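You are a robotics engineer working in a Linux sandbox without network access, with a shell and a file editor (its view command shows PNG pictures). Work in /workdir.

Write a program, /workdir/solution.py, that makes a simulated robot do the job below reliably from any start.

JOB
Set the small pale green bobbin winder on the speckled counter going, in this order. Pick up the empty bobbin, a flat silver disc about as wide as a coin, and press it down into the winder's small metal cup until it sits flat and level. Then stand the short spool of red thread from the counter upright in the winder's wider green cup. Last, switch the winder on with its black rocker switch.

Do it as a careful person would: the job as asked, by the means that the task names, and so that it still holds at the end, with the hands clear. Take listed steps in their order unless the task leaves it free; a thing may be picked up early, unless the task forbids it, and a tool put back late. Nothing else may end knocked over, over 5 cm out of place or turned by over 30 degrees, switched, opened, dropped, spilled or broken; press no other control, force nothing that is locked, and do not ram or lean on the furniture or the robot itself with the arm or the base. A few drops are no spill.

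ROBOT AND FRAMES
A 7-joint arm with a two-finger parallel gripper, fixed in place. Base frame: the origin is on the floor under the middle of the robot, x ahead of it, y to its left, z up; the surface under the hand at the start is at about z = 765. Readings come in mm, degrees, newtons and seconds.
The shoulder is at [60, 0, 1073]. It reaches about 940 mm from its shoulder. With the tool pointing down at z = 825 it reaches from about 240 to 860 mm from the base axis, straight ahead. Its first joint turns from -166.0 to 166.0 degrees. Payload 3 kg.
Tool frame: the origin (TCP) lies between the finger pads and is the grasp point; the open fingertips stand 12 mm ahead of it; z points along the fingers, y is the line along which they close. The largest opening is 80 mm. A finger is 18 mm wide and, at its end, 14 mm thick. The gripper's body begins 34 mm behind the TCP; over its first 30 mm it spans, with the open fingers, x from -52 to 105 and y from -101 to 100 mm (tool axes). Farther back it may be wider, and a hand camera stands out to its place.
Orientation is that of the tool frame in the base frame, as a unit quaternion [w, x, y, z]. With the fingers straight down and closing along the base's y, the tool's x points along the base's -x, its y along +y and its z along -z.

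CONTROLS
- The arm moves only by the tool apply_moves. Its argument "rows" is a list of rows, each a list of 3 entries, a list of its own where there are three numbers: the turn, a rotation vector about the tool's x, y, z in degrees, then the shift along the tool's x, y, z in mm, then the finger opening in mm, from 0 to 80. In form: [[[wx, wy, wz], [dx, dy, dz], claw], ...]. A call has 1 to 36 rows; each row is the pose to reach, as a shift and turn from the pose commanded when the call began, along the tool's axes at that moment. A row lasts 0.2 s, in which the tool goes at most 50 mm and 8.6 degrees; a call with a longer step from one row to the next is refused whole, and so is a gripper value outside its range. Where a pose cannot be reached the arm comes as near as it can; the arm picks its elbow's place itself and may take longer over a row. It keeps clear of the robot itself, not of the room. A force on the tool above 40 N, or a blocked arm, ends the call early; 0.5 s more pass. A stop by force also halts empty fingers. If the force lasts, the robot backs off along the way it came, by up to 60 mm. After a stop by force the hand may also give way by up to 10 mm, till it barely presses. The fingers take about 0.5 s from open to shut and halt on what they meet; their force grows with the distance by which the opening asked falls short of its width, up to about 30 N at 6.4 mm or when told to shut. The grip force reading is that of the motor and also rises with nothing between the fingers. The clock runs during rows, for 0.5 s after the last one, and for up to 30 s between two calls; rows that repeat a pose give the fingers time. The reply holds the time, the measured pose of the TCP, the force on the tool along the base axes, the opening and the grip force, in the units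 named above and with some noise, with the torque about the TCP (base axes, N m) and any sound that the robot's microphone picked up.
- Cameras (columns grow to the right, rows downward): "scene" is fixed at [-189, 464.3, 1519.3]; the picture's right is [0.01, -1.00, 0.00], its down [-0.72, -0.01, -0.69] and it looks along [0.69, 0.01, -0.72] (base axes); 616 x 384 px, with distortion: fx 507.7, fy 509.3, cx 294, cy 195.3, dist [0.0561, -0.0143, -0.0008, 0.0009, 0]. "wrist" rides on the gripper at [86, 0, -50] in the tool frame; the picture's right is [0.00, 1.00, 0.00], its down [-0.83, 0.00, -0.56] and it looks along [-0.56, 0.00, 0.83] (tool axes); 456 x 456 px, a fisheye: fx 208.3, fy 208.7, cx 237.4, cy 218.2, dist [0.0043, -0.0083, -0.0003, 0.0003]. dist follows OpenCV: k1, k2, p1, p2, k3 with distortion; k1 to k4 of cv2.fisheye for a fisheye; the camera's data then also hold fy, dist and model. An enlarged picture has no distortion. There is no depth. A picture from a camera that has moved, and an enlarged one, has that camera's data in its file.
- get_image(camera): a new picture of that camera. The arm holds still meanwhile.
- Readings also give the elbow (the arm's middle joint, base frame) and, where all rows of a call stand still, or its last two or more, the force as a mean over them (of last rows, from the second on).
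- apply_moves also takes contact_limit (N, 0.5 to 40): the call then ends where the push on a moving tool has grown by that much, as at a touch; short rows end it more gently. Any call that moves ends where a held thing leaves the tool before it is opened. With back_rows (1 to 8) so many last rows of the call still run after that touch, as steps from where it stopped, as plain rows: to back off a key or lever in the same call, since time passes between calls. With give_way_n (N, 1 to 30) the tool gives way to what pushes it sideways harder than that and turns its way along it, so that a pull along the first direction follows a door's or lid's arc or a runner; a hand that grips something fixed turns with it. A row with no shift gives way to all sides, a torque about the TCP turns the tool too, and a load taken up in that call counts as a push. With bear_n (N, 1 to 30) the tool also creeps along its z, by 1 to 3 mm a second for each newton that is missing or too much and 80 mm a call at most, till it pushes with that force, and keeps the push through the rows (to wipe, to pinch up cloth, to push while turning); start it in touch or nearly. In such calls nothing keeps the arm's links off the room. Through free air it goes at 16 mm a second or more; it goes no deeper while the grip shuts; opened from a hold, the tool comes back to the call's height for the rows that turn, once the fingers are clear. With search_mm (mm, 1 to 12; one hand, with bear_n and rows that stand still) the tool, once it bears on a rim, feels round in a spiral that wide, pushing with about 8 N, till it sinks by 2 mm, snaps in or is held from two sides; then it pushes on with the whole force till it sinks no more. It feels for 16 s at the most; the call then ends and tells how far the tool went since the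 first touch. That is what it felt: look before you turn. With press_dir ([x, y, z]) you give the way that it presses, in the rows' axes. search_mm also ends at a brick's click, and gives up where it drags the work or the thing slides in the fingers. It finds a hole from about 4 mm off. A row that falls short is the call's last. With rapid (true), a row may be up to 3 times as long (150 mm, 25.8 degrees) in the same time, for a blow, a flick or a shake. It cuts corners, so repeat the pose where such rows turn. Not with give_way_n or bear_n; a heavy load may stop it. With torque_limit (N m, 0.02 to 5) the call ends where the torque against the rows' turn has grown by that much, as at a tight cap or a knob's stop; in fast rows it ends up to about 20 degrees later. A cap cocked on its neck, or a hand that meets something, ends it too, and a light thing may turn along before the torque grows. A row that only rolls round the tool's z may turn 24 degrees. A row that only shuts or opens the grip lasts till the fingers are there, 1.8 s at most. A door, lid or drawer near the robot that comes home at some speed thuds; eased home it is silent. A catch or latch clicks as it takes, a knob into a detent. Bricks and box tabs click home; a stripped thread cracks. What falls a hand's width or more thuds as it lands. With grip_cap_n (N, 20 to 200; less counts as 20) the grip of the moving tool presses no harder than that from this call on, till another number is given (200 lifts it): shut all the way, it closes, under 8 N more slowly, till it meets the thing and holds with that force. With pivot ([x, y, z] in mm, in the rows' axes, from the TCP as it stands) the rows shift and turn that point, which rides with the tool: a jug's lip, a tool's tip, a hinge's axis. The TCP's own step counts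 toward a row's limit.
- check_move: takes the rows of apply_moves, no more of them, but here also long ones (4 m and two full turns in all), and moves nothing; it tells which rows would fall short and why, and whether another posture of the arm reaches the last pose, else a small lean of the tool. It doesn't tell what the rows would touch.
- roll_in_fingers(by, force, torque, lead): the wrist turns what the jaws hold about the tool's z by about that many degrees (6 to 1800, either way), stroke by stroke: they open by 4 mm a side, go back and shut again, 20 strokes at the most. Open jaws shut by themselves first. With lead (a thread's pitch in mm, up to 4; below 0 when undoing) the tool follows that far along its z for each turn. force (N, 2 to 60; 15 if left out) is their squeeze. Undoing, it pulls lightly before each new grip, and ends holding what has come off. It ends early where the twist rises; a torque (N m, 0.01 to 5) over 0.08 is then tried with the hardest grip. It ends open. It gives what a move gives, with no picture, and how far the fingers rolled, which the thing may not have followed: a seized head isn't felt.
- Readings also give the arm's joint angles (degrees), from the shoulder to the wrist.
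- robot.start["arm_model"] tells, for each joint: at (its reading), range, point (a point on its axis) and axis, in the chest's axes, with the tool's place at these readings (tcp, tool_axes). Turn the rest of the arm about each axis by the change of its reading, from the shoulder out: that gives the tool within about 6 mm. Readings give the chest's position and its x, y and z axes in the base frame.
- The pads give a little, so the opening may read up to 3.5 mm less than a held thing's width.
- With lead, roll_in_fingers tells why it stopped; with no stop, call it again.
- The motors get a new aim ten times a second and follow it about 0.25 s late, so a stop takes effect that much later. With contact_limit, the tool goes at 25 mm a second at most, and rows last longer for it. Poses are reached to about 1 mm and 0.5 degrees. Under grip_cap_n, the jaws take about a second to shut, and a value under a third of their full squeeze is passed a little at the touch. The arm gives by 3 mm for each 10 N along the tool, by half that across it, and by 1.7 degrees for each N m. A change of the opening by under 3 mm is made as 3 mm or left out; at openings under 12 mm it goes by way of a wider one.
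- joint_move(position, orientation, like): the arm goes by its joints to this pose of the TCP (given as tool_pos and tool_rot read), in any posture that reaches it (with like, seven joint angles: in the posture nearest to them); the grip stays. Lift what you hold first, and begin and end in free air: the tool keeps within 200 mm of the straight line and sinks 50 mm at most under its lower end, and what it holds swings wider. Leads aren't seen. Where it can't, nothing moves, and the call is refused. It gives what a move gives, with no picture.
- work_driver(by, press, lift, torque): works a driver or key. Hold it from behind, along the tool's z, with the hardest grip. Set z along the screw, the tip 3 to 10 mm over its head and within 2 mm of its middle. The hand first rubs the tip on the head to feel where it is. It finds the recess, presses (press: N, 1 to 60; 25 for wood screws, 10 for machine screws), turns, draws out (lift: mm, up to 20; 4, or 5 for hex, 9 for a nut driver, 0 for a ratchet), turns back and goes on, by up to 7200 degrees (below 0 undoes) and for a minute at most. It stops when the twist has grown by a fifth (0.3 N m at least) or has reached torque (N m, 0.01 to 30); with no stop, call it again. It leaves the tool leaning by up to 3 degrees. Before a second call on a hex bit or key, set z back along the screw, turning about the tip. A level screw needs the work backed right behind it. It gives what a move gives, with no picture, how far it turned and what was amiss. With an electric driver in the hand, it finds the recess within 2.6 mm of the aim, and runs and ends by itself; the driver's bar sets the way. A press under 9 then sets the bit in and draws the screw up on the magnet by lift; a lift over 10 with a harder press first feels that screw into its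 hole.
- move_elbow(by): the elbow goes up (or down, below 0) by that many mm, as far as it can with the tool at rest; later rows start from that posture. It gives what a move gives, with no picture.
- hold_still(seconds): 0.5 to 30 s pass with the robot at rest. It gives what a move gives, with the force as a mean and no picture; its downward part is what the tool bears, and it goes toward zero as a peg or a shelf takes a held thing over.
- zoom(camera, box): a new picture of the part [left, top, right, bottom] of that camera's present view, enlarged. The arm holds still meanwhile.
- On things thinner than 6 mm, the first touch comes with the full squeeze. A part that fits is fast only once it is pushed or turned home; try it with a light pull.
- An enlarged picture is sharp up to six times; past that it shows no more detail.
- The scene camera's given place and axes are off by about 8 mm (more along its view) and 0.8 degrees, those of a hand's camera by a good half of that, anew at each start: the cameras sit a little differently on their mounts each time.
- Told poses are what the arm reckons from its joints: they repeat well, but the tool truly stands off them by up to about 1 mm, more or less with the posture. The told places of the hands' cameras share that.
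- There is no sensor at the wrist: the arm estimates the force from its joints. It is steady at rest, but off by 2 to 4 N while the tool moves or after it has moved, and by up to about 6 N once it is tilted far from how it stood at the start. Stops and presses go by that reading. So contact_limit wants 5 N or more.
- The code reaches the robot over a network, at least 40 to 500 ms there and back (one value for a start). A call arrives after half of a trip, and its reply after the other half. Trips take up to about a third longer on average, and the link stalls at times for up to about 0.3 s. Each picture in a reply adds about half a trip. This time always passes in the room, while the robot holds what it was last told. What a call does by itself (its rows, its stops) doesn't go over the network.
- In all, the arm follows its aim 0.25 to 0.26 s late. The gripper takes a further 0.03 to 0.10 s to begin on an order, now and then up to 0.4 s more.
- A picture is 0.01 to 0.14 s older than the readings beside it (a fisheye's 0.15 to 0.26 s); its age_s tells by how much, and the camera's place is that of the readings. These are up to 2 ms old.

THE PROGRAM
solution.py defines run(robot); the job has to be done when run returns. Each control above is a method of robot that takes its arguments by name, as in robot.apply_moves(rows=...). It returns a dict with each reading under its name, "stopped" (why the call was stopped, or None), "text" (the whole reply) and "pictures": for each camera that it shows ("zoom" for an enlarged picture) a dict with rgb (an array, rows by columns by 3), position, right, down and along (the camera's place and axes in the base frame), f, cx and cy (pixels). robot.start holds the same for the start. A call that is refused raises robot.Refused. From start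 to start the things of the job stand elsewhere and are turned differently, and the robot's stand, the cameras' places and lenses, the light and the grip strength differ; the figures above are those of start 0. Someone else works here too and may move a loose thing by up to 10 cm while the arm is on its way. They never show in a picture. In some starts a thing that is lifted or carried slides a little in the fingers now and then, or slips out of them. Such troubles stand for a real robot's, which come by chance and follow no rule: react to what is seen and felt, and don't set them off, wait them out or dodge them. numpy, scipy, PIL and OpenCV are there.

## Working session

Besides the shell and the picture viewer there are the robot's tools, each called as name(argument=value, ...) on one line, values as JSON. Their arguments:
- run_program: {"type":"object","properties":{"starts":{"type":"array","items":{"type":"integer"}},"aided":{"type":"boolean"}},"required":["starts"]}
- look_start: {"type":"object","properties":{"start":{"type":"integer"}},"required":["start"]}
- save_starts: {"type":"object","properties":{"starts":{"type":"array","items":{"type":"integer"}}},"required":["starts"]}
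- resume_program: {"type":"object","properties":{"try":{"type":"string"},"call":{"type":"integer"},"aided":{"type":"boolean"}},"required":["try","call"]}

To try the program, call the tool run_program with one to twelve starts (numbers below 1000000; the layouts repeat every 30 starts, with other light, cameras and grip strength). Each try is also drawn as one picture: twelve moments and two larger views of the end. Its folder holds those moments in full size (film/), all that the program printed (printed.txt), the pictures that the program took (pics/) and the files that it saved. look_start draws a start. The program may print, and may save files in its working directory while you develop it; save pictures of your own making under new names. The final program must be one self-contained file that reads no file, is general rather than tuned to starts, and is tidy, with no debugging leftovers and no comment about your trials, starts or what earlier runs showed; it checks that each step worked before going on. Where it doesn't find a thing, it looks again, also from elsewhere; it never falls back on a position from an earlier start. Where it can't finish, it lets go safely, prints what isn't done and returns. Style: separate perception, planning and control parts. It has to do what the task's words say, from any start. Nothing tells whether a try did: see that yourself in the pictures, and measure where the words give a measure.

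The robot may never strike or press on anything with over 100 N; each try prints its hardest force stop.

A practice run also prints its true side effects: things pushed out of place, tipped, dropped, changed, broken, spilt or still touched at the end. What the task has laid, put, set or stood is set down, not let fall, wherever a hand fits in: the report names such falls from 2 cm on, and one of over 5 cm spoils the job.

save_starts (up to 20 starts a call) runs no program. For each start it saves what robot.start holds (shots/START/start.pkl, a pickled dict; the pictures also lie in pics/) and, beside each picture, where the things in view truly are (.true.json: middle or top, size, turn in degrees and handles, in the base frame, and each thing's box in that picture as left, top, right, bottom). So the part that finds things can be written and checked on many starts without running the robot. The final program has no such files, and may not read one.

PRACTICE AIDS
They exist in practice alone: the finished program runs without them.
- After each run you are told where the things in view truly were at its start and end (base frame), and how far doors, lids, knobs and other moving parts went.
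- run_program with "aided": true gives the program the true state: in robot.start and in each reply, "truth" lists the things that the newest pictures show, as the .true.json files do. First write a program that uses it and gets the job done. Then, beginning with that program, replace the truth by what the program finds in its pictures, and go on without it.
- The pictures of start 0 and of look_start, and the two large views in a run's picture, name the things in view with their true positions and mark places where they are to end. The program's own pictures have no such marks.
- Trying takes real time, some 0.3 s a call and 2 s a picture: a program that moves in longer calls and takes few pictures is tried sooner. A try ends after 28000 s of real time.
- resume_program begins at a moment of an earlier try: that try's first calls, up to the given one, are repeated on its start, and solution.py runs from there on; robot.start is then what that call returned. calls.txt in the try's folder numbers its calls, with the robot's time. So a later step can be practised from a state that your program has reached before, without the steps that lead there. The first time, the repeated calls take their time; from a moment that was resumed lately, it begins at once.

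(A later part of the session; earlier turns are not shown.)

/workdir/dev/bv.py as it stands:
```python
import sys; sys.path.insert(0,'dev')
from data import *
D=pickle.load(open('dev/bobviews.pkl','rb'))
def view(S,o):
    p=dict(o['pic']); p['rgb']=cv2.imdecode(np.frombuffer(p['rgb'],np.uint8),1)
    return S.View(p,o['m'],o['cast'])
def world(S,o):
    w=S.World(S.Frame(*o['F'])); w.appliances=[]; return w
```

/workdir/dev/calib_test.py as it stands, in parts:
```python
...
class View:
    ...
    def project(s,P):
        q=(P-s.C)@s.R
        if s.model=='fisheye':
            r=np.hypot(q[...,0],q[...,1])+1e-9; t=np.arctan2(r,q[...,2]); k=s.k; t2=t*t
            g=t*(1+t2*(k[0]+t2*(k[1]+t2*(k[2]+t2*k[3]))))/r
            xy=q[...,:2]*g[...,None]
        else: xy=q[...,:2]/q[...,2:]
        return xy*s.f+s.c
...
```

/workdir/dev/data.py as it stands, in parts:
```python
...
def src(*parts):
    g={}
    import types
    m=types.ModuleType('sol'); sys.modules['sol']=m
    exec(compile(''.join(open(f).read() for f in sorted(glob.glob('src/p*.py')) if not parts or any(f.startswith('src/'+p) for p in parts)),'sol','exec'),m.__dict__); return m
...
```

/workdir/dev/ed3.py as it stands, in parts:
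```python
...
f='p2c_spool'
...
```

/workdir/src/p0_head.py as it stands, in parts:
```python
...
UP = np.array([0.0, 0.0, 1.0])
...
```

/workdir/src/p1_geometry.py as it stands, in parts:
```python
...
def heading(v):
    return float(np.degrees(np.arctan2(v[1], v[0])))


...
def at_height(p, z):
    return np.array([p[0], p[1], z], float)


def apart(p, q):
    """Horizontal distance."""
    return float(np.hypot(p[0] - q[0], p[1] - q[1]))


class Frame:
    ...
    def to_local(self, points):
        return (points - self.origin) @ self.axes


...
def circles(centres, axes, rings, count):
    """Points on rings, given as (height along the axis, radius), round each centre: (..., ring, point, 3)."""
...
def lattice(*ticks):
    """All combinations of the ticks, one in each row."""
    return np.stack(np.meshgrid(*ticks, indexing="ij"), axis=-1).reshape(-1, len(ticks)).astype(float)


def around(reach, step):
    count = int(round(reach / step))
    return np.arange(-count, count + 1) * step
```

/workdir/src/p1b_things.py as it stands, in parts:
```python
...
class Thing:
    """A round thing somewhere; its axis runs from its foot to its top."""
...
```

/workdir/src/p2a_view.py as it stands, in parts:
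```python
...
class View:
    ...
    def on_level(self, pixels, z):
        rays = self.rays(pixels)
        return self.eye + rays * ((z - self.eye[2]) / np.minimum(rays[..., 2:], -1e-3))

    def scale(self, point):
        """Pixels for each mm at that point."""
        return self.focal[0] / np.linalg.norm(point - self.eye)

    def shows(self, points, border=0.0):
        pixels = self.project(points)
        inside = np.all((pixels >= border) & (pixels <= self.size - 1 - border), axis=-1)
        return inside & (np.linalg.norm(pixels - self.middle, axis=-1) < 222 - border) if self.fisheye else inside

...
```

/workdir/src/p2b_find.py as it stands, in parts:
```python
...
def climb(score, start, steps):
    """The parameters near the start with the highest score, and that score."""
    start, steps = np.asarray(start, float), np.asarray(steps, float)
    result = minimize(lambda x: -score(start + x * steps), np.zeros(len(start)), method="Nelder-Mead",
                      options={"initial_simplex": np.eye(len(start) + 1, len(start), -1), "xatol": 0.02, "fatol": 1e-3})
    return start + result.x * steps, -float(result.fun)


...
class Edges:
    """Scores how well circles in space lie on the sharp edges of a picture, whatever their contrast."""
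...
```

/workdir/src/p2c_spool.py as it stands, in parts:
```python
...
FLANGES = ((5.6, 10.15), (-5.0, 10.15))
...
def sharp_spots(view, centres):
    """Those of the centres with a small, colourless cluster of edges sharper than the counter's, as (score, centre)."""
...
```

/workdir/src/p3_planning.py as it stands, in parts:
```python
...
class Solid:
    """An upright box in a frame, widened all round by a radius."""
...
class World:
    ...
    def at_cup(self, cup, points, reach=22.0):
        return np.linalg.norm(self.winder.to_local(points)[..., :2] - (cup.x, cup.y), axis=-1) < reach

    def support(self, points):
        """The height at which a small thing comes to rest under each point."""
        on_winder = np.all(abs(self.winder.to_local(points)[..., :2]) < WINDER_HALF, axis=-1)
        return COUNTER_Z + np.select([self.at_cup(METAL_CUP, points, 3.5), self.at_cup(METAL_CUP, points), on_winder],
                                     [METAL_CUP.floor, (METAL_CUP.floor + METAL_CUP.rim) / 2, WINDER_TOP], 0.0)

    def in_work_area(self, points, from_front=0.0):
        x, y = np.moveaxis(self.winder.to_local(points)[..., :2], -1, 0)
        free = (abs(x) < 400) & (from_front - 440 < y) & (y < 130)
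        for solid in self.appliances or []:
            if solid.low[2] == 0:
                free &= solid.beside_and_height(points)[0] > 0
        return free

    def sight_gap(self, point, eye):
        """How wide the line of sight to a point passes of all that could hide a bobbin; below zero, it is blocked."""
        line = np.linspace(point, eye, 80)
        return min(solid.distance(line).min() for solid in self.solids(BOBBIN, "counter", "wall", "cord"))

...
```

View /workdir/m0.png

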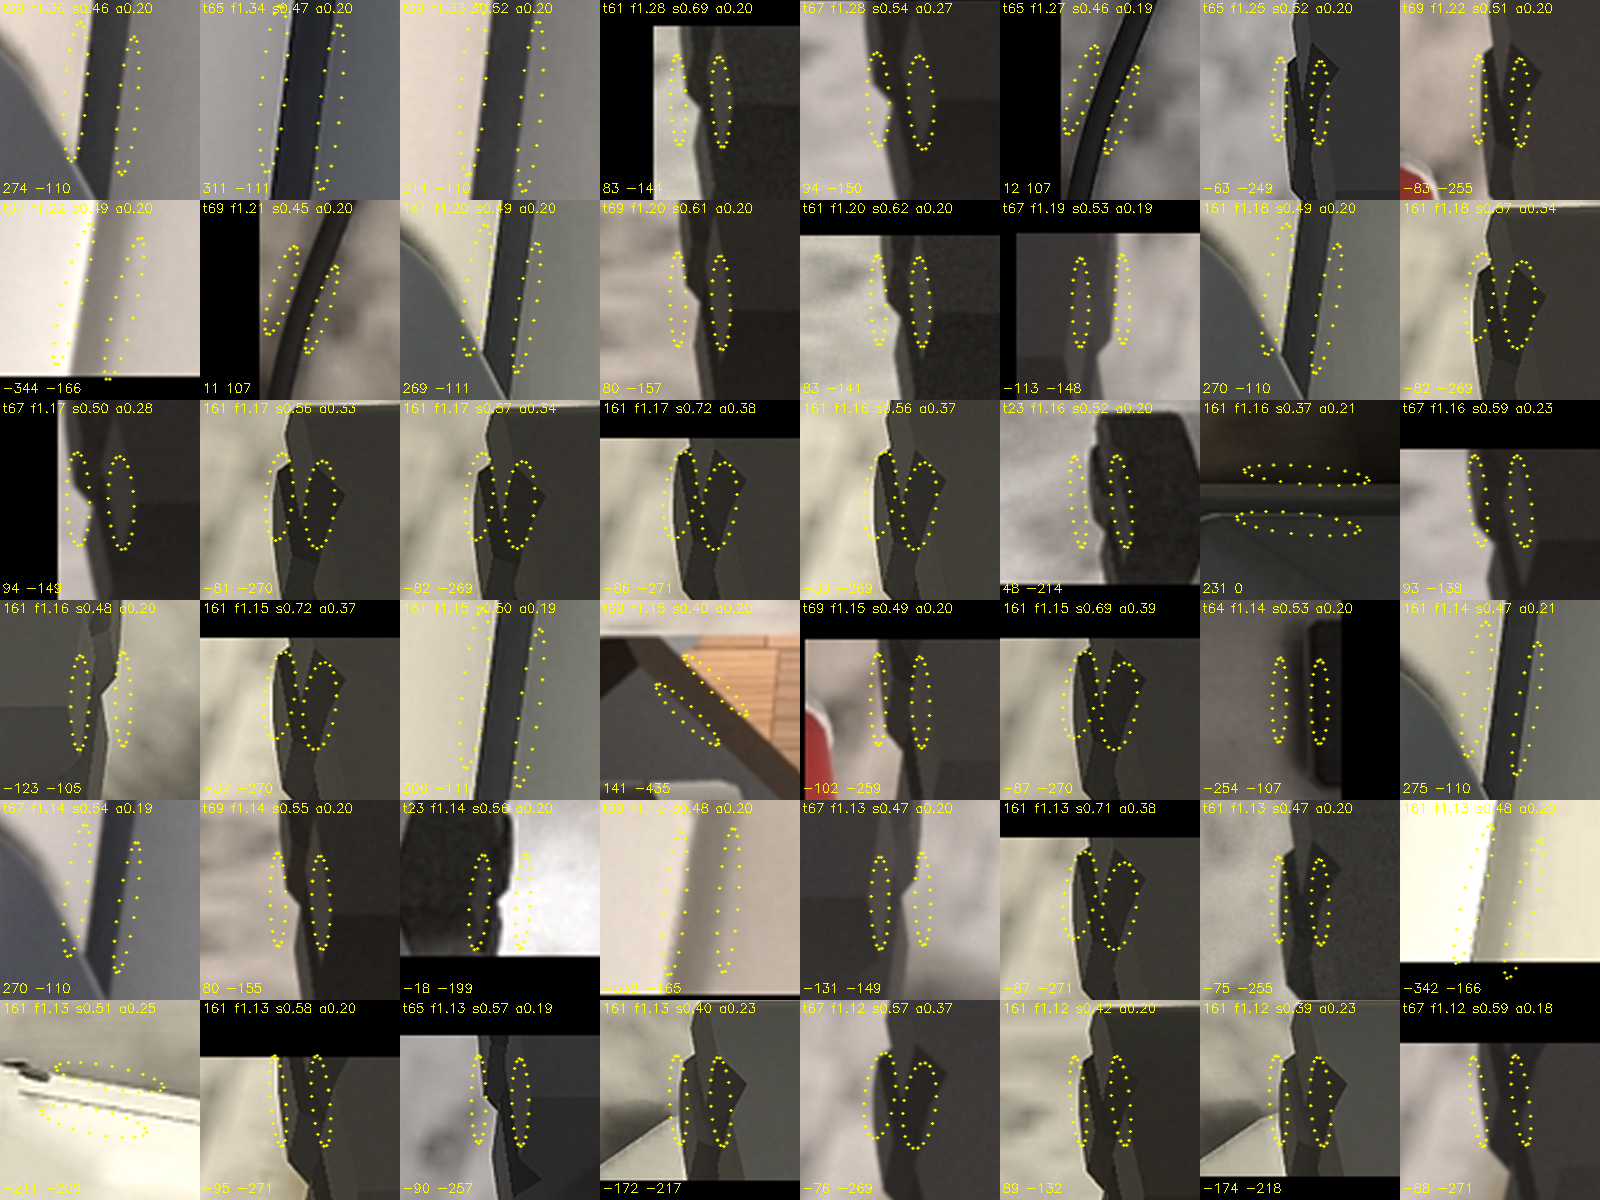

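```bash
cd /workdir && cat > dev/edge3.py <<'EOF'
from bv import *
from multiprocessing import Pool
cv2.setNumThreads(1)
S=src('p0','p1','p2','p3_'); UP=S.UP
def fit(E,centres,axes,rings,count,cov):
    eye=E.view.eye; top,radius=rings[0]; lower=np.array([z<top for z,_ in rings]); scores=[]
    axes=axes*np.sign(((eye-centres)*axes).sum(-1,keepdims=True))
    for k in range(0,len(centres),4000):
        centre,axis=centres[k:k+4000],axes[k:k+4000]
        points=S.circles(centre,axis,rings,count); pixels=E.view.project(points).astype(np.float32)
        tx,ty=np.moveaxis(np.roll(pixels,1,axis=2)-np.roll(pixels,-1,axis=2),-1,0)
        field=cv2.remap(E.field,pixels.reshape(len(pixels),-1,2),None,cv2.INTER_LINEAR).reshape(pixels.shape)
        t=np.stack([tx*tx-ty*ty,2*tx*ty],-1)/(tx*tx+ty*ty+1e-9)[...,None]
        t=t-cov*t.mean(axis=2,keepdims=True)
        along=(field*t).sum(-1)
        disc,normal=(centre+top*axis-eye)[:,None,None],axis[...,None,None,:]
        rays=points[:,lower]-eye
        crossing=rays*(disc*normal).sum(axis=3,keepdims=True)/(rays*normal).sum(axis=3,keepdims=True)
        along[:,lower]*=np.linalg.norm(crossing-disc,axis=3)>radius+0.5
        scores.append(along.mean(axis=2).sum(axis=1))
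    return np.concatenate(scores)
def joint(views,ground,reach,cov,tilts=((0,360),(22,45),(45,24),(68,15),(90,8))):
    def place(x):
        tilt,yaw=np.radians(x[...,2]),np.radians(x[...,3])
        axis=np.stack([np.sin(tilt)*np.cos(yaw),np.sin(tilt)*np.sin(yaw),np.cos(tilt)],axis=-1)
        rise=10.3*abs(np.sin(tilt))+5.85*abs(np.cos(tilt))
        return ground+np.stack([x[...,0],x[...,1],rise],axis=-1),axis
    ticks=S.around(reach,1.5); E=[S.Edges(v) for v in views]
    tries=np.vstack([S.lattice(ticks,ticks,(tilt,),range(0,180 if tilt==90 else 360,step)) for tilt,step in tilts])
    rough=sum(fit(S.Edges(v,max(1.4,v.scale(ground))),*place(tries),S.FLANGES,28,cov) for v in views)
    fits=[S.climb(lambda x:sum(fit(e,*place(x[None]),S.FLANGES,60,cov)[0] for e in E),s,(.5,.5,4,4)) for s in tries[np.argsort(-rough)[:5]]]
    x,sc=max(fits,key=lambda f:f[1])
    return S.Thing(S.BOBBIN,*place(x)),sc/len(views),[round(float(fit(e,*place(x[None]),S.FLANGES,60,cov)[0]),2) for e in E]
def aim(v,w):
    p=v.on_level(np.array([227.5,227.5]),765+52)
    return p if w.at_cup(S.METAL_CUP,p,16) else v.on_level(np.array([227.5,227.5]),771)
def groups():
    G=[]
    for k,o in enumerate(D):
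        if not o['tag'].endswith('inspect:bobbin'): continue
        v=view(S,o); w=world(S,o); p=aim(v,w)
        if np.linalg.norm(v.eye-p)>200: continue
        if G and G[-1]['run']==o['run'] and S.apart(G[-1]['p'],p)<9 and np.linalg.norm(G[-1]['b']-o['b'])<1.5:
            if all(np.linalg.norm(v.eye-e)>40 for e in G[-1]['eyes']): G[-1]['ks'].append(k); G[-1]['eyes'].append(v.eye)
        else: G.append(dict(run=o['run'],p=p,b=o['b'],ks=[k],eyes=[v.eye]))
    return [g for g in G if len(g['ks'])>1]
def one(g):
    o=D[g['ks'][0]]; w=world(S,o); vs=[view(S,D[k]) for k in g['ks'][:3]]; s='%s #%d n%d at %s true d%.0f tilt %.0f'%(g['run'],o['i'],len(vs),w.winder.to_local(g['p']).round()[:2],S.apart(g['p'],o['b']),o['tilt'])
    for cov in(0,1):
        t=time.time(); th,sc,each=joint(vs,S.at_height(g['p'],w.support(g['p'])),12,cov)
        s+=' | err %.1f tilt %.0f hd %.0f fit %.2f %s'%(S.apart(th.centre,o['b']),th.tilt,S.heading(th.axis),sc,each)
    return s+' %.0fs'%(time.time()-t)
if __name__=='__main__':
    with Pool(2) as P:
        for s in P.map(one,groups(),1): print(s)
EOF
python dev/edge3.py
```

```text
034_start132 #81 n2 at [40. 11.] true d9 tilt 11 | err 1.6 tilt 13 hd 87 fit 1.02 [1.08, 0.95] | err 1.6 tilt 13 hd 87 fit 1.02 [1.09, 0.95] 1s
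034_start132 #101 n2 at [41.  3.] true d4 tilt 13 | err 0.4 tilt 13 hd 152 fit 1.11 [1.05, 1.18] | err 0.3 tilt 14 hd 146 fit 1.13 [1.07, 1.18] 1s
034_start132 #146 n2 at [36.  3.] true d4 tilt 13 | err 1.2 tilt 14 hd -73 fit 0.92 [1.2, 0.65] | err 0.8 tilt 23 hd -83 fit 0.87 [0.97, 0.78] 1s
034_start23 #41 n2 at [ -54. -158.] true d8 tilt 0 | err 1.4 tilt 1 hd -0 fit 1.05 [1.13, 0.97] | err 1.3 tilt 2 hd 5 fit 1.04 [1.06, 1.03] 1s
034_start23 #82 n2 at [37. -1.] true d6 tilt 13 | err 0.9 tilt 17 hd -79 fit 1.03 [1.11, 0.95] | err 1.1 tilt 16 hd -85 fit 1.04 [1.12, 0.96] 1s
034_start23 #105 n2 at [42. -4.] true d8 tilt 12 | err 1.8 tilt 17 hd 91 fit 1.07 [1.07, 1.07] | err 1.7 tilt 20 hd 91 fit 0.99 [1.05, 0.93] 1s
034_start26 #68 n2 at [38.  6.] true d1 tilt 12 | err 0.9 tilt 16 hd -85 fit 1.03 [0.97, 1.08] | err 0.6 tilt 16 hd -90 fit 1.06 [1.01, 1.1] 1s
034_start26 #92 n2 at [37.  3.] true d3 tilt 0 | err 0.8 tilt 1 hd -173 fit 0.97 [1.01, 0.93] | err 0.8 tilt 1 hd -177 fit 0.97 [1.02, 0.91] 1s
034_start26 #115 n2 at [40.  3.] true d2 tilt 0 | err 0.5 tilt 2 hd -178 fit 1.05 [1.04, 1.06] | err 0.5 tilt 2 hd -178 fit 1.05 [1.04, 1.05] 1s
034_start26 #137 n3 at [42.  5.] true d2 tilt 13 | err 1.1 tilt 10 hd 145 fit 0.89 [0.98, 0.8, 0.91] | err 1.2 tilt 10 hd 136 fit 0.87 [0.95, 0.84, 0.83] 1s
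035_start129 #39 n2 at [-21. -75.] true d3 tilt 0 | err 0.8 tilt 2 hd 1 fit 0.99 [1.01, 0.97] | err 0.8 tilt 2 hd 1 fit 0.98 [0.99, 0.97] 1s
035_start129 #58 n2 at [43.  5.] true d2 tilt 13 | err 0.6 tilt 10 hd 130 fit 1.10 [0.96, 1.25] | err 0.3 tilt 12 hd 103 fit 1.09 [0.91, 1.26] 1s
035_start129 #73 n2 at [  25. -150.] true d2 tilt 0 | err 0.5 tilt 2 hd 74 fit 0.99 [0.94, 1.04] | err 0.5 tilt 3 hd -117 fit 1.02 [1.06, 0.98] 1s
035_start129 #93 n2 at [40.  8.] true d3 tilt 0 | err 1.2 tilt 8 hd 4 fit 1.04 [0.96, 1.12] | err 1.2 tilt 8 hd 4 fit 1.04 [0.96, 1.12] 1s
036_start133 #48 n2 at [40.  3.] true d3 tilt 0 | err 1.4 tilt 22 hd -138 fit 1.03 [0.92, 1.14] | err 1.5 tilt 23 hd -137 fit 1.05 [0.93, 1.16] 1s
036_start134 #56 n2 at [41.  3.] true d4 tilt 0 | err 1.9 tilt 18 hd -134 fit 1.04 [0.95, 1.14] | err 1.5 tilt 16 hd -132 fit 1.05 [0.97, 1.13] 1s
036_start135 #48 n2 at [37.  5.] true d1 tilt 0 | err 0.3 tilt 10 hd -43 fit 1.06 [1.05, 1.08] | err 2.0 tilt 21 hd -179 fit 1.01 [0.83, 1.19] 1s
036_start136 #48 n2 at [37.  1.] true d4 tilt 0 | err 0.3 tilt 3 hd -3 fit 0.98 [1.16, 0.79] | err 0.3 tilt 2 hd -3 fit 0.97 [1.15, 0.79] 1s
036_start137 #51 n2 at [38.  5.] true d3 tilt 0 | err 0.3 tilt 4 hd 20 fit 1.08 [1.17, 0.99] | err 0.3 tilt 4 hd 21 fit 1.08 [1.17, 0.99] 1s
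036_start138 #50 n2 at [39.  4.] true d2 tilt 0 | err 3.0 tilt 21 hd -48 fit 1.01 [1.03, 0.98] | err 3.1 tilt 20 hd -43 fit 0.98 [1.09, 0.88] 1s
036_start139 #41 n2 at [ -58. -133.] true d3 tilt 0 | err 1.0 tilt 0 hd 2 fit 1.10 [1.03, 1.17] | err 1.0 tilt 0 hd 2 fit 1.10 [1.03, 1.17] 1s
036_start139 #60 n2 at [37.  4.] true d3 tilt 0 | err 1.3 tilt 18 hd 141 fit 1.16 [1.15, 1.18] | err 1.5 tilt 17 hd 133 fit 1.19 [1.23, 1.14] 1s
036_start140 #55 n2 at [40.  0.] true d5 tilt 0 | err 0.2 tilt 13 hd -35 fit 0.99 [0.96, 1.01] | err 2.9 tilt 21 hd 95 fit 0.93 [0.71, 1.15] 1s
038_start150 #49 n2 at [38.  3.] true d2 tilt 0 | err 1.6 tilt 23 hd 98 fit 1.13 [1.02, 1.25] | err 0.9 tilt 19 hd -134 fit 1.14 [1.04, 1.23] 1s
039_start30 #50 n2 at [39.  4.] true d2 tilt 0 | err 0.3 tilt 3 hd 2 fit 1.00 [1.02, 0.98] | err 0.3 tilt 3 hd 2 fit 1.00 [1.03, 0.97] 1s
039_start30 #96 n2 at [39.  4.] true d4 tilt 0 | err 0.6 tilt 5 hd -29 fit 1.08 [1.04, 1.12] | err 0.4 tilt 6 hd -37 fit 1.07 [1.03, 1.1] 1s
039_start31 #60 n2 at [ -77. -225.] true d2 tilt 0 | err 0.4 tilt 0 hd 178 fit 1.22 [1.21, 1.24] | err 0.4 tilt 1 hd 177 fit 1.20 [1.16, 1.24] 1s
039_start33 #38 n2 at [ -45. -372.] true d7 tilt 0 | err 0.2 tilt 1 hd 178 fit 1.15 [1.03, 1.27] | err 0.2 tilt 1 hd -177 fit 1.15 [1.01, 1.28] 1s
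039_start33 #57 n2 at [38.  5.] true d1 tilt 0 | err 2.6 tilt 19 hd 53 fit 1.08 [0.99, 1.17] | err 2.6 tilt 19 hd 53 fit 1.08 [1.0, 1.16] 1s
039_start52 #48 n2 at [37.  5.] true d2 tilt 13 | err 1.1 tilt 14 hd -125 fit 1.18 [1.23, 1.12] | err 1.1 tilt 14 hd -122 fit 1.17 [1.25, 1.1] 1s
039_start59 #41 n2 at [-200. -241.] true d4 tilt 0 | err 1.0 tilt 17 hd 179 fit 0.72 [0.79, 0.66] | err 1.0 tilt 17 hd -179 fit 0.73 [0.79, 0.68] 1s
039_start59 #75 n2 at [37.  1.] true d5 tilt 0 | err 0.9 tilt 4 hd 3 fit 1.07 [1.16, 0.98] | err 0.9 tilt 4 hd 2 fit 1.07 [1.16, 0.98] 1s
042_start161 #48 n2 at [38.  3.] true d2 tilt 0 | err 0.8 tilt 16 hd -133 fit 1.14 [1.05, 1.24] | err 0.8 tilt 16 hd -133 fit 1.15 [1.06, 1.23] 1s
042_start169 #51 n2 at [39.  3.] true d3 tilt 0 | err 0.4 tilt 16 hd -86 fit 1.09 [0.98, 1.21] | err 1.7 tilt 10 hd 98 fit 1.13 [1.1, 1.16] 1s
044_start161 #115 n3 at [-125. -334.] true d307 tilt 90 | err 310.5 tilt 75 hd 44 fit 0.13 [0.08, 0.11, 0.2] | err 293.6 tilt 40 hd -76 fit 0.13 [0.11, 0.18, 0.09] 1s
044_start161 #121 n2 at [ 20. -60.] true d3 tilt 90 | err 1.2 tilt 94 hd 14 fit 1.16 [0.9, 1.42] | err 1.0 tilt 90 hd 13 fit 0.92 [0.59, 1.26] 1s
044_start161 #125 n3 at [-131. -285.] true d268 tilt 90 | err 277.9 tilt 72 hd -169 fit 0.12 [0.14, 0.17, 0.06] | err 277.3 tilt 94 hd 129 fit 0.09 [0.11, 0.1, 0.07] 1s
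044_start161 #131 n3 at [-157. -325.] true d316 tilt 90 | err 312.2 tilt 92 hd 42 fit 0.17 [0.14, 0.18, 0.18] | err 304.9 tilt 49 hd -173 fit 0.09 [0.14, 0.08, 0.06] 1s
044_start161 #232 n3 at [-132. -285.] true d268 tilt 90 | err 277.2 tilt 64 hd -163 fit 0.16 [0.14, 0.19, 0.16] | err 272.3 tilt 45 hd -165 fit 0.12 [0.22, 0.04, 0.1] 1s
044_start161 #238 n3 at [-125. -333.] true d306 tilt 90 | err 293.6 tilt 71 hd -161 fit 0.12 [0.13, 0.17, 0.08] | err 291.3 tilt 87 hd 129 fit 0.09 [0.04, 0.14, 0.09] 1s
044_start161 #244 n3 at [  19. -363.] true d302 tilt 90 | err 300.3 tilt 65 hd -131 fit 0.22 [0.39, 0.15, 0.11] | err 316.1 tilt 14 hd 1 fit 0.11 [0.17, 0.16, 0.02] 1s
044_start161 #250 n3 at [ 190. -192.] true d217 tilt 90 | err 222.0 tilt 98 hd 44 fit 0.20 [0.19, 0.23, 0.18] | err 225.5 tilt 29 hd 86 fit 0.07 [0.12, 0.04, 0.04] 1s
045_start161 #115 n3 at [-124. -334.] true d306 tilt 90 | err 312.7 tilt 71 hd 45 fit 0.15 [0.06, 0.07, 0.31] | err 291.6 tilt 85 hd 128 fit 0.09 [0.01, 0.14, 0.12] 1s
045_start161 #121 n3 at [-131. -286.] true d269 tilt 90 | err 274.2 tilt 67 hd -147 fit 0.15 [0.19, 0.23, 0.03] | err 278.9 tilt 91 hd 100 fit 0.10 [0.17, 0.09, 0.06] 1s
045_start161 #127 n3 at [  19. -367.] true d305 tilt 90 | err 303.1 tilt 98 hd 47 fit 0.22 [0.22, 0.33, 0.1] | err 291.7 tilt 46 hd -148 fit 0.09 [0.06, 0.11, 0.1] 1s
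045_start161 #133 n3 at [ 126. -213.] true d187 tilt 90 | err 191.1 tilt 66 hd 128 fit 0.14 [0.07, 0.14, 0.22] | err 191.6 tilt 48 hd 142 fit 0.11 [0.19, 0.08, 0.07] 1s
045_start161 #149 n2 at [33. -1.] true d63 tilt 90 | err 77.0 tilt 4 hd -115 fit 0.74 [0.77, 0.72] | err 74.1 tilt 12 hd 76 fit 0.56 [0.71, 0.4] 1s
045_start161 #268 n3 at [-124. -334.] true d306 tilt 90 | err 311.3 tilt 72 hd 44 fit 0.10 [0.05, 0.07, 0.17] | err 291.1 tilt 93 hd 137 fit 0.07 [0.07, 0.05, 0.1] 1s
045_start161 #274 n3 at [-131. -284.] true d268 tilt 90 | err 277.0 tilt 66 hd -165 fit 0.16 [0.13, 0.18, 0.16] | err 275.4 tilt 85 hd 126 fit 0.10 [0.0, 0.12, 0.17] 1s
045_start161 #280 n2 at [ 21. -61.] true d4 tilt 90 | err 1.2 tilt 90 hd 15 fit 1.14 [0.76, 1.51] | err 0.7 tilt 94 hd 14 fit 1.00 [0.85, 1.16] 1s
045_start161 #295 n3 at [  19. -363.] true d301 tilt 90 | err 304.5 tilt 99 hd 61 fit 0.26 [0.19, 0.41, 0.16] | err 316.6 tilt 49 hd 53 fit 0.10 [0.12, 0.08, 0.11] 1s
046_start60 #38 n2 at [-86. -86.] true d9 tilt 0 | err 0.8 tilt 1 hd -9 fit 0.94 [0.68, 1.19] | err 0.9 tilt 1 hd -15 fit 0.91 [0.63, 1.19] 1s
046_start60 #119 n3 at [ 23. -77.] true d3 tilt 90 | err 1.0 tilt 91 hd 94 fit 0.89 [1.04, 1.06, 0.58] | err 0.9 tilt 93 hd 96 fit 0.63 [0.53, 0.61, 0.74] 1s
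046_start60 #130 n3 at [39.  3.] true d84 tilt 90 | err 90.5 tilt 21 hd -138 fit 0.52 [0.3, 0.46, 0.8] | err 92.4 tilt 46 hd 97 fit 0.53 [0.25, 0.51, 0.82] 1s
046_start61 #109 n3 at [  -2. -110.] true d5 tilt 0 | err 0.8 tilt 0 hd 8 fit 1.03 [1.01, 1.0, 1.09] | err 0.8 tilt 0 hd 82 fit 1.02 [1.01, 0.99, 1.07] 1s
046_start61 #118 n3 at [39. 13.] true d134 tilt 0 | err 129.1 tilt 20 hd 169 fit 0.45 [0.68, 0.29, 0.39] | err 129.1 tilt 20 hd 170 fit 0.45 [0.68, 0.31, 0.38] 1s
046_start65 #102 n3 at [-28. -99.] true d5 tilt 0 | err 2.0 tilt 5 hd -175 fit 1.17 [1.22, 1.23, 1.07] | err 2.0 tilt 5 hd -175 fit 1.16 [1.2, 1.23, 1.06] 1s
046_start65 #111 n3 at [43. 11.] true d136 tilt 0 | err 129.9 tilt 18 hd 176 fit 0.62 [0.7, 0.55, 0.62] | err 130.0 tilt 18 hd 178 fit 0.62 [0.69, 0.63, 0.53] 1s
046_start67 #110 n3 at [ -78. -301.] true d7 tilt 0 | err 0.8 tilt 3 hd 1 fit 1.09 [1.13, 1.11, 1.05] | err 0.2 tilt 1 hd -126 fit 1.09 [1.05, 1.0, 1.21] 1s
046_start67 #119 n2 at [39. 13.] true d340 tilt 0 | err 334.1 tilt 23 hd 138 fit 0.64 [0.68, 0.6] | err 334.1 tilt 23 hd 138 fit 0.64 [0.68, 0.59] 1s
046_start67 #123 n3 at [38.  4.] true d331 tilt 0 | err 334.7 tilt 3 hd -175 fit 0.66 [0.59, 0.78, 0.61] | err 334.7 tilt 3 hd -177 fit 0.64 [0.59, 0.76, 0.59] 1s
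046_start69 #135 n3 at [39.  3.] true d112 tilt 70 | err 117.6 tilt 21 hd -128 fit 0.69 [0.55, 0.61, 0.9] | err 119.1 tilt 49 hd 77 fit 0.71 [0.37, 0.79, 0.95] 1s
```

```bash
cd /workdir && cat > dev/edge4.py <<'EOF'
from edge3 import *
def passes():
    P=[]
    for k,o in enumerate(D):
        if o['tag'].endswith('scan:bobbin') and 'pick_up' not in o['tag'] and 'let_go' not in o['tag']:
            if P and P[-1][0]==o['run'] and o['i']-P[-1][2]<9: P[-1][1].append(k); P[-1][2]=o['i']
            else: P.append([o['run'],[k],o['i']])
    return [p for p in P if len(p[1])>30]
def one(p):
    run,ks,_=p; o=D[ks[-1]]; w=world(S,o); hints=[]; vs=[]
    at=w.winder; w.appliances=[S.Solid(at,(-900,-130),(-225,200),(0,74)),S.Solid(at,(195,900),(-150,200),(0,97))]
    for k in ks:
        v=view(S,D[k]); vs.append(v)
        px=S.lattice(np.arange(40,416,3.),np.arange(40,416,3.)); px=px[v.rays(px)[:,2]<-0.3]
        if len(px)<100: continue
        c=v.on_level(px,765+5.85); c=c[w.in_work_area(c)&(w.support(c)==765)]
        if len(c)<100: continue
        c=c[np.argsort(np.linalg.norm(c-c.mean(0),axis=1))]
        hints+=[s for s in S.sharp_spots(v,c) if w.sight_gap(s[1],v.eye)>-4 and w.in_work_area(s[1],35)]
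    sc=np.array([sum(s for s,q in hints if S.apart(p,q)<12) for _,p in hints]); c=np.array([p for _,p in hints]); out=[]; t=time.time()
    while sc.max()>0 and len(out)<40:
        p=c[sc.argmax()]; s0=sc.max(); sc[np.linalg.norm(c-p,axis=1)<14]=0
        best={}
        for v in sorted(vs,key=lambda v:v.scale(p)):
            if v.shows(p,14*v.scale(p)) and w.sight_gap(p,v.eye)>-4 and v.scale(p)>0.7: best[tuple(v.eye.round(-1))]=v
        if not best: out.append((0,0,0,s0,len(out),p,0)); continue
        th,f,each=joint(list(best.values()),S.at_height(p,765),7.5,0,((90,8),)); th1,f1,_=joint(list(best.values()),S.at_height(p,765),7.5,1,((90,8),))
        out.append((f,f1,len(best),s0,len(out),th.centre,th.tilt))
    s='%s true tilt %.0f hints %d %.0fs\n'%(run,o['tilt'],len(hints),time.time()-t)
    for key in(0,1):
        s+='   '+'; '.join('%s%.2f n%d r%d %s'%('TRUE ' if S.apart(x[5],o['b'])<6 else '',x[key],x[2],x[4],at.to_local(x[5]).round()[:2]) for x in sorted(out,key=lambda x:-x[key]*x[2]/(x[2]+1))[:4])+'\n'
    return s
with Pool(2) as P:
    for s in P.map(one,passes(),1): print(s,end='')
EOF
python dev/edge4.py
```

```text
044_start161 true tilt 90 hints 285 60s
   TRUE 0.95 n5 r3 [ 17. -62.]; 1.04 n3 r37 [-383. -409.]; 0.92 n4 r5 [ 12. 108.]; 0.89 n4 r7 [ 4. 89.]
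   0.72 n5 r30 [  64. -257.]; TRUE 0.58 n5 r3 [ 17. -62.]; 0.50 n2 r0 [ 342. -181.]; 0.34 n4 r6 [-383. -317.]
044_start161 true tilt 90 hints 285 59s
   1.08 n3 r9 [ 2. 84.]; TRUE 0.97 n5 r5 [ 17. -62.]; 0.93 n4 r6 [ 12. 106.]; 0.82 n3 r26 [ 244. -182.]
   TRUE 0.59 n5 r5 [ 17. -62.]; 0.53 n4 r32 [-369. -270.]; 0.42 n5 r33 [  64. -257.]; 0.52 n2 r1 [ 342. -182.]
045_start161 true tilt 90 hints 284 61s
   1.14 n5 r36 [195. -65.]; 1.00 n5 r39 [195.  -7.]; 1.10 n3 r6 [ 1. 85.]; 1.02 n4 r3 [ 11. 107.]
   TRUE 0.55 n5 r4 [ 17. -62.]; 0.49 n2 r1 [ 344. -178.]; 0.33 n4 r5 [-394. -316.]; 0.39 n2 r32 [ 399. -177.]
045_start161 true tilt 90 hints 286 61s
   1.13 n5 r38 [194. -64.]; TRUE 0.97 n5 r3 [ 17. -62.]; 0.94 n4 r5 [ 4. 90.]; 0.91 n4 r7 [ 11. 106.]
   TRUE 0.57 n5 r3 [ 17. -62.]; 0.42 n5 r32 [  63. -256.]; 0.41 n3 r33 [-383. -392.]; 0.32 n4 r4 [-384. -314.]
046_start60 true tilt 90 hints 173 46s
   0.86 n3 r5 [ 10. 101.]; 0.75 n3 r4 [ 21. 132.]; 0.69 n4 r1 [ 4. 88.]; TRUE 0.65 n4 r0 [ 21. -79.]
   TRUE 0.47 n4 r0 [ 21. -79.]; 0.48 n2 r2 [ 347. -181.]; 0.40 n3 r12 [-385. -279.]; 0.51 n1 r30 [ 2. 42.]
046_start61 true tilt 0 hints 195 47s
   1.02 n3 r13 [ 26. 135.]; TRUE 0.93 n4 r2 [  -2. -115.]; 0.86 n4 r0 [ 4. 90.]; 0.86 n3 r1 [ 10. 102.]
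   0.61 n2 r7 [ 343. -181.]; TRUE 0.50 n4 r2 [  -2. -115.]; 0.46 n3 r32 [-383. -280.]; 0.32 n4 r35 [  63. -254.]
046_start64 true tilt 0 hints 149 10s
   1.03 n1 r8 [ 72. -22.]; 0.98 n1 r22 [-388. -269.]; 0.87 n1 r4 [  64. -248.]; 0.85 n1 r16 [ -25. -207.]
   0.77 n1 r0 [-74. -76.]; 0.66 n1 r1 [ 342. -182.]; 0.64 n1 r22 [-388. -269.]; 0.63 n1 r2 [ 119. -219.]
046_start65 true tilt 0 hints 179 49s
   1.15 n3 r1 [ 3. 83.]; 1.15 n3 r8 [ 21. 128.]; 1.14 n3 r6 [11. 99.]; 1.03 n4 r34 [196. -60.]
   0.59 n4 r0 [ -24. -107.]; 0.63 n2 r5 [ 346. -182.]; 0.43 n4 r36 [  67. -260.]; 0.37 n3 r8 [ 21. 128.]
046_start67 true tilt 0 hints 225 49s
   1.03 n4 r18 [195. -13.]; 0.92 n4 r5 [ 5. 93.]; 0.91 n3 r2 [  9. 102.]; 0.83 n4 r27 [192. -64.]
   TRUE 0.50 n4 r0 [ -73. -303.]; 0.53 n2 r8 [ 343. -183.]; 0.36 n4 r25 [  64. -255.]; 0.27 n4 r15 [ 190. -110.]
046_start69 true tilt 70 hints 207 47s
   1.11 n4 r25 [196. -51.]; 0.98 n4 r24 [197.  -9.]; 1.17 n2 r2 [ 1. 79.]; 1.02 n3 r10 [ 25. 133.]
   0.60 n4 r23 [  14. -125.]; 0.59 n4 r0 [  14. -125.]; 0.61 n2 r4 [ 345. -183.]; 0.50 n3 r33 [ 331. -181.]
```

```bash
cd /workdir && cat > dev/edge5.py <<'EOF'
from edge3 import *
def one(g):
    o=D[g['ks'][0]]; w=world(S,o); vs=[view(S,D[k]) for k in g['ks'][:3]]
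    th,sc,each=joint(vs,S.at_height(g['p'],w.support(g['p'])),12,1)
    top=[fit(S.Edges(v),th.centre[None],th.axis[None],S.FLANGES[:1],60,1)[0] for v in vs]
    return (bool(w.at_cup(S.METAL_CUP,g['p'])),S.apart(g['p'],o['b'])<15,o['tilt']>80,sc,np.mean(top),min(top))
with Pool(2) as P: R=P.map(one,groups(),1)
for key in sorted({r[:3] for r in R}):
    X=np.array([r[3:] for r in R if r[:3]==key]); print('cup,true,edge',key,len(X),'min',X.min(0).round(2),'max',X.max(0).round(2))
EOF
python dev/edge5.py
```

```text
cup,true,edge (False, False, True) 14 min [ 0.07 -0.01 -0.04] max [0.13 0.08 0.07]
cup,true,edge (False, True, False) 11 min [0.73 0.54 0.38] max [1.2  0.8  0.74]
cup,true,edge (False, True, True) 3 min [0.63 0.32 0.17] max [1.   0.38 0.2 ]
cup,true,edge (True, False, False) 5 min [0.45 0.24 0.13] max [0.71 0.42 0.37]
cup,true,edge (True, False, True) 2 min [ 0.53  0.19 -0.01] max [0.56 0.27 0.08]
cup,true,edge (True, True, False) 27 min [0.87 0.58 0.47] max [1.19 0.84 0.82]
```

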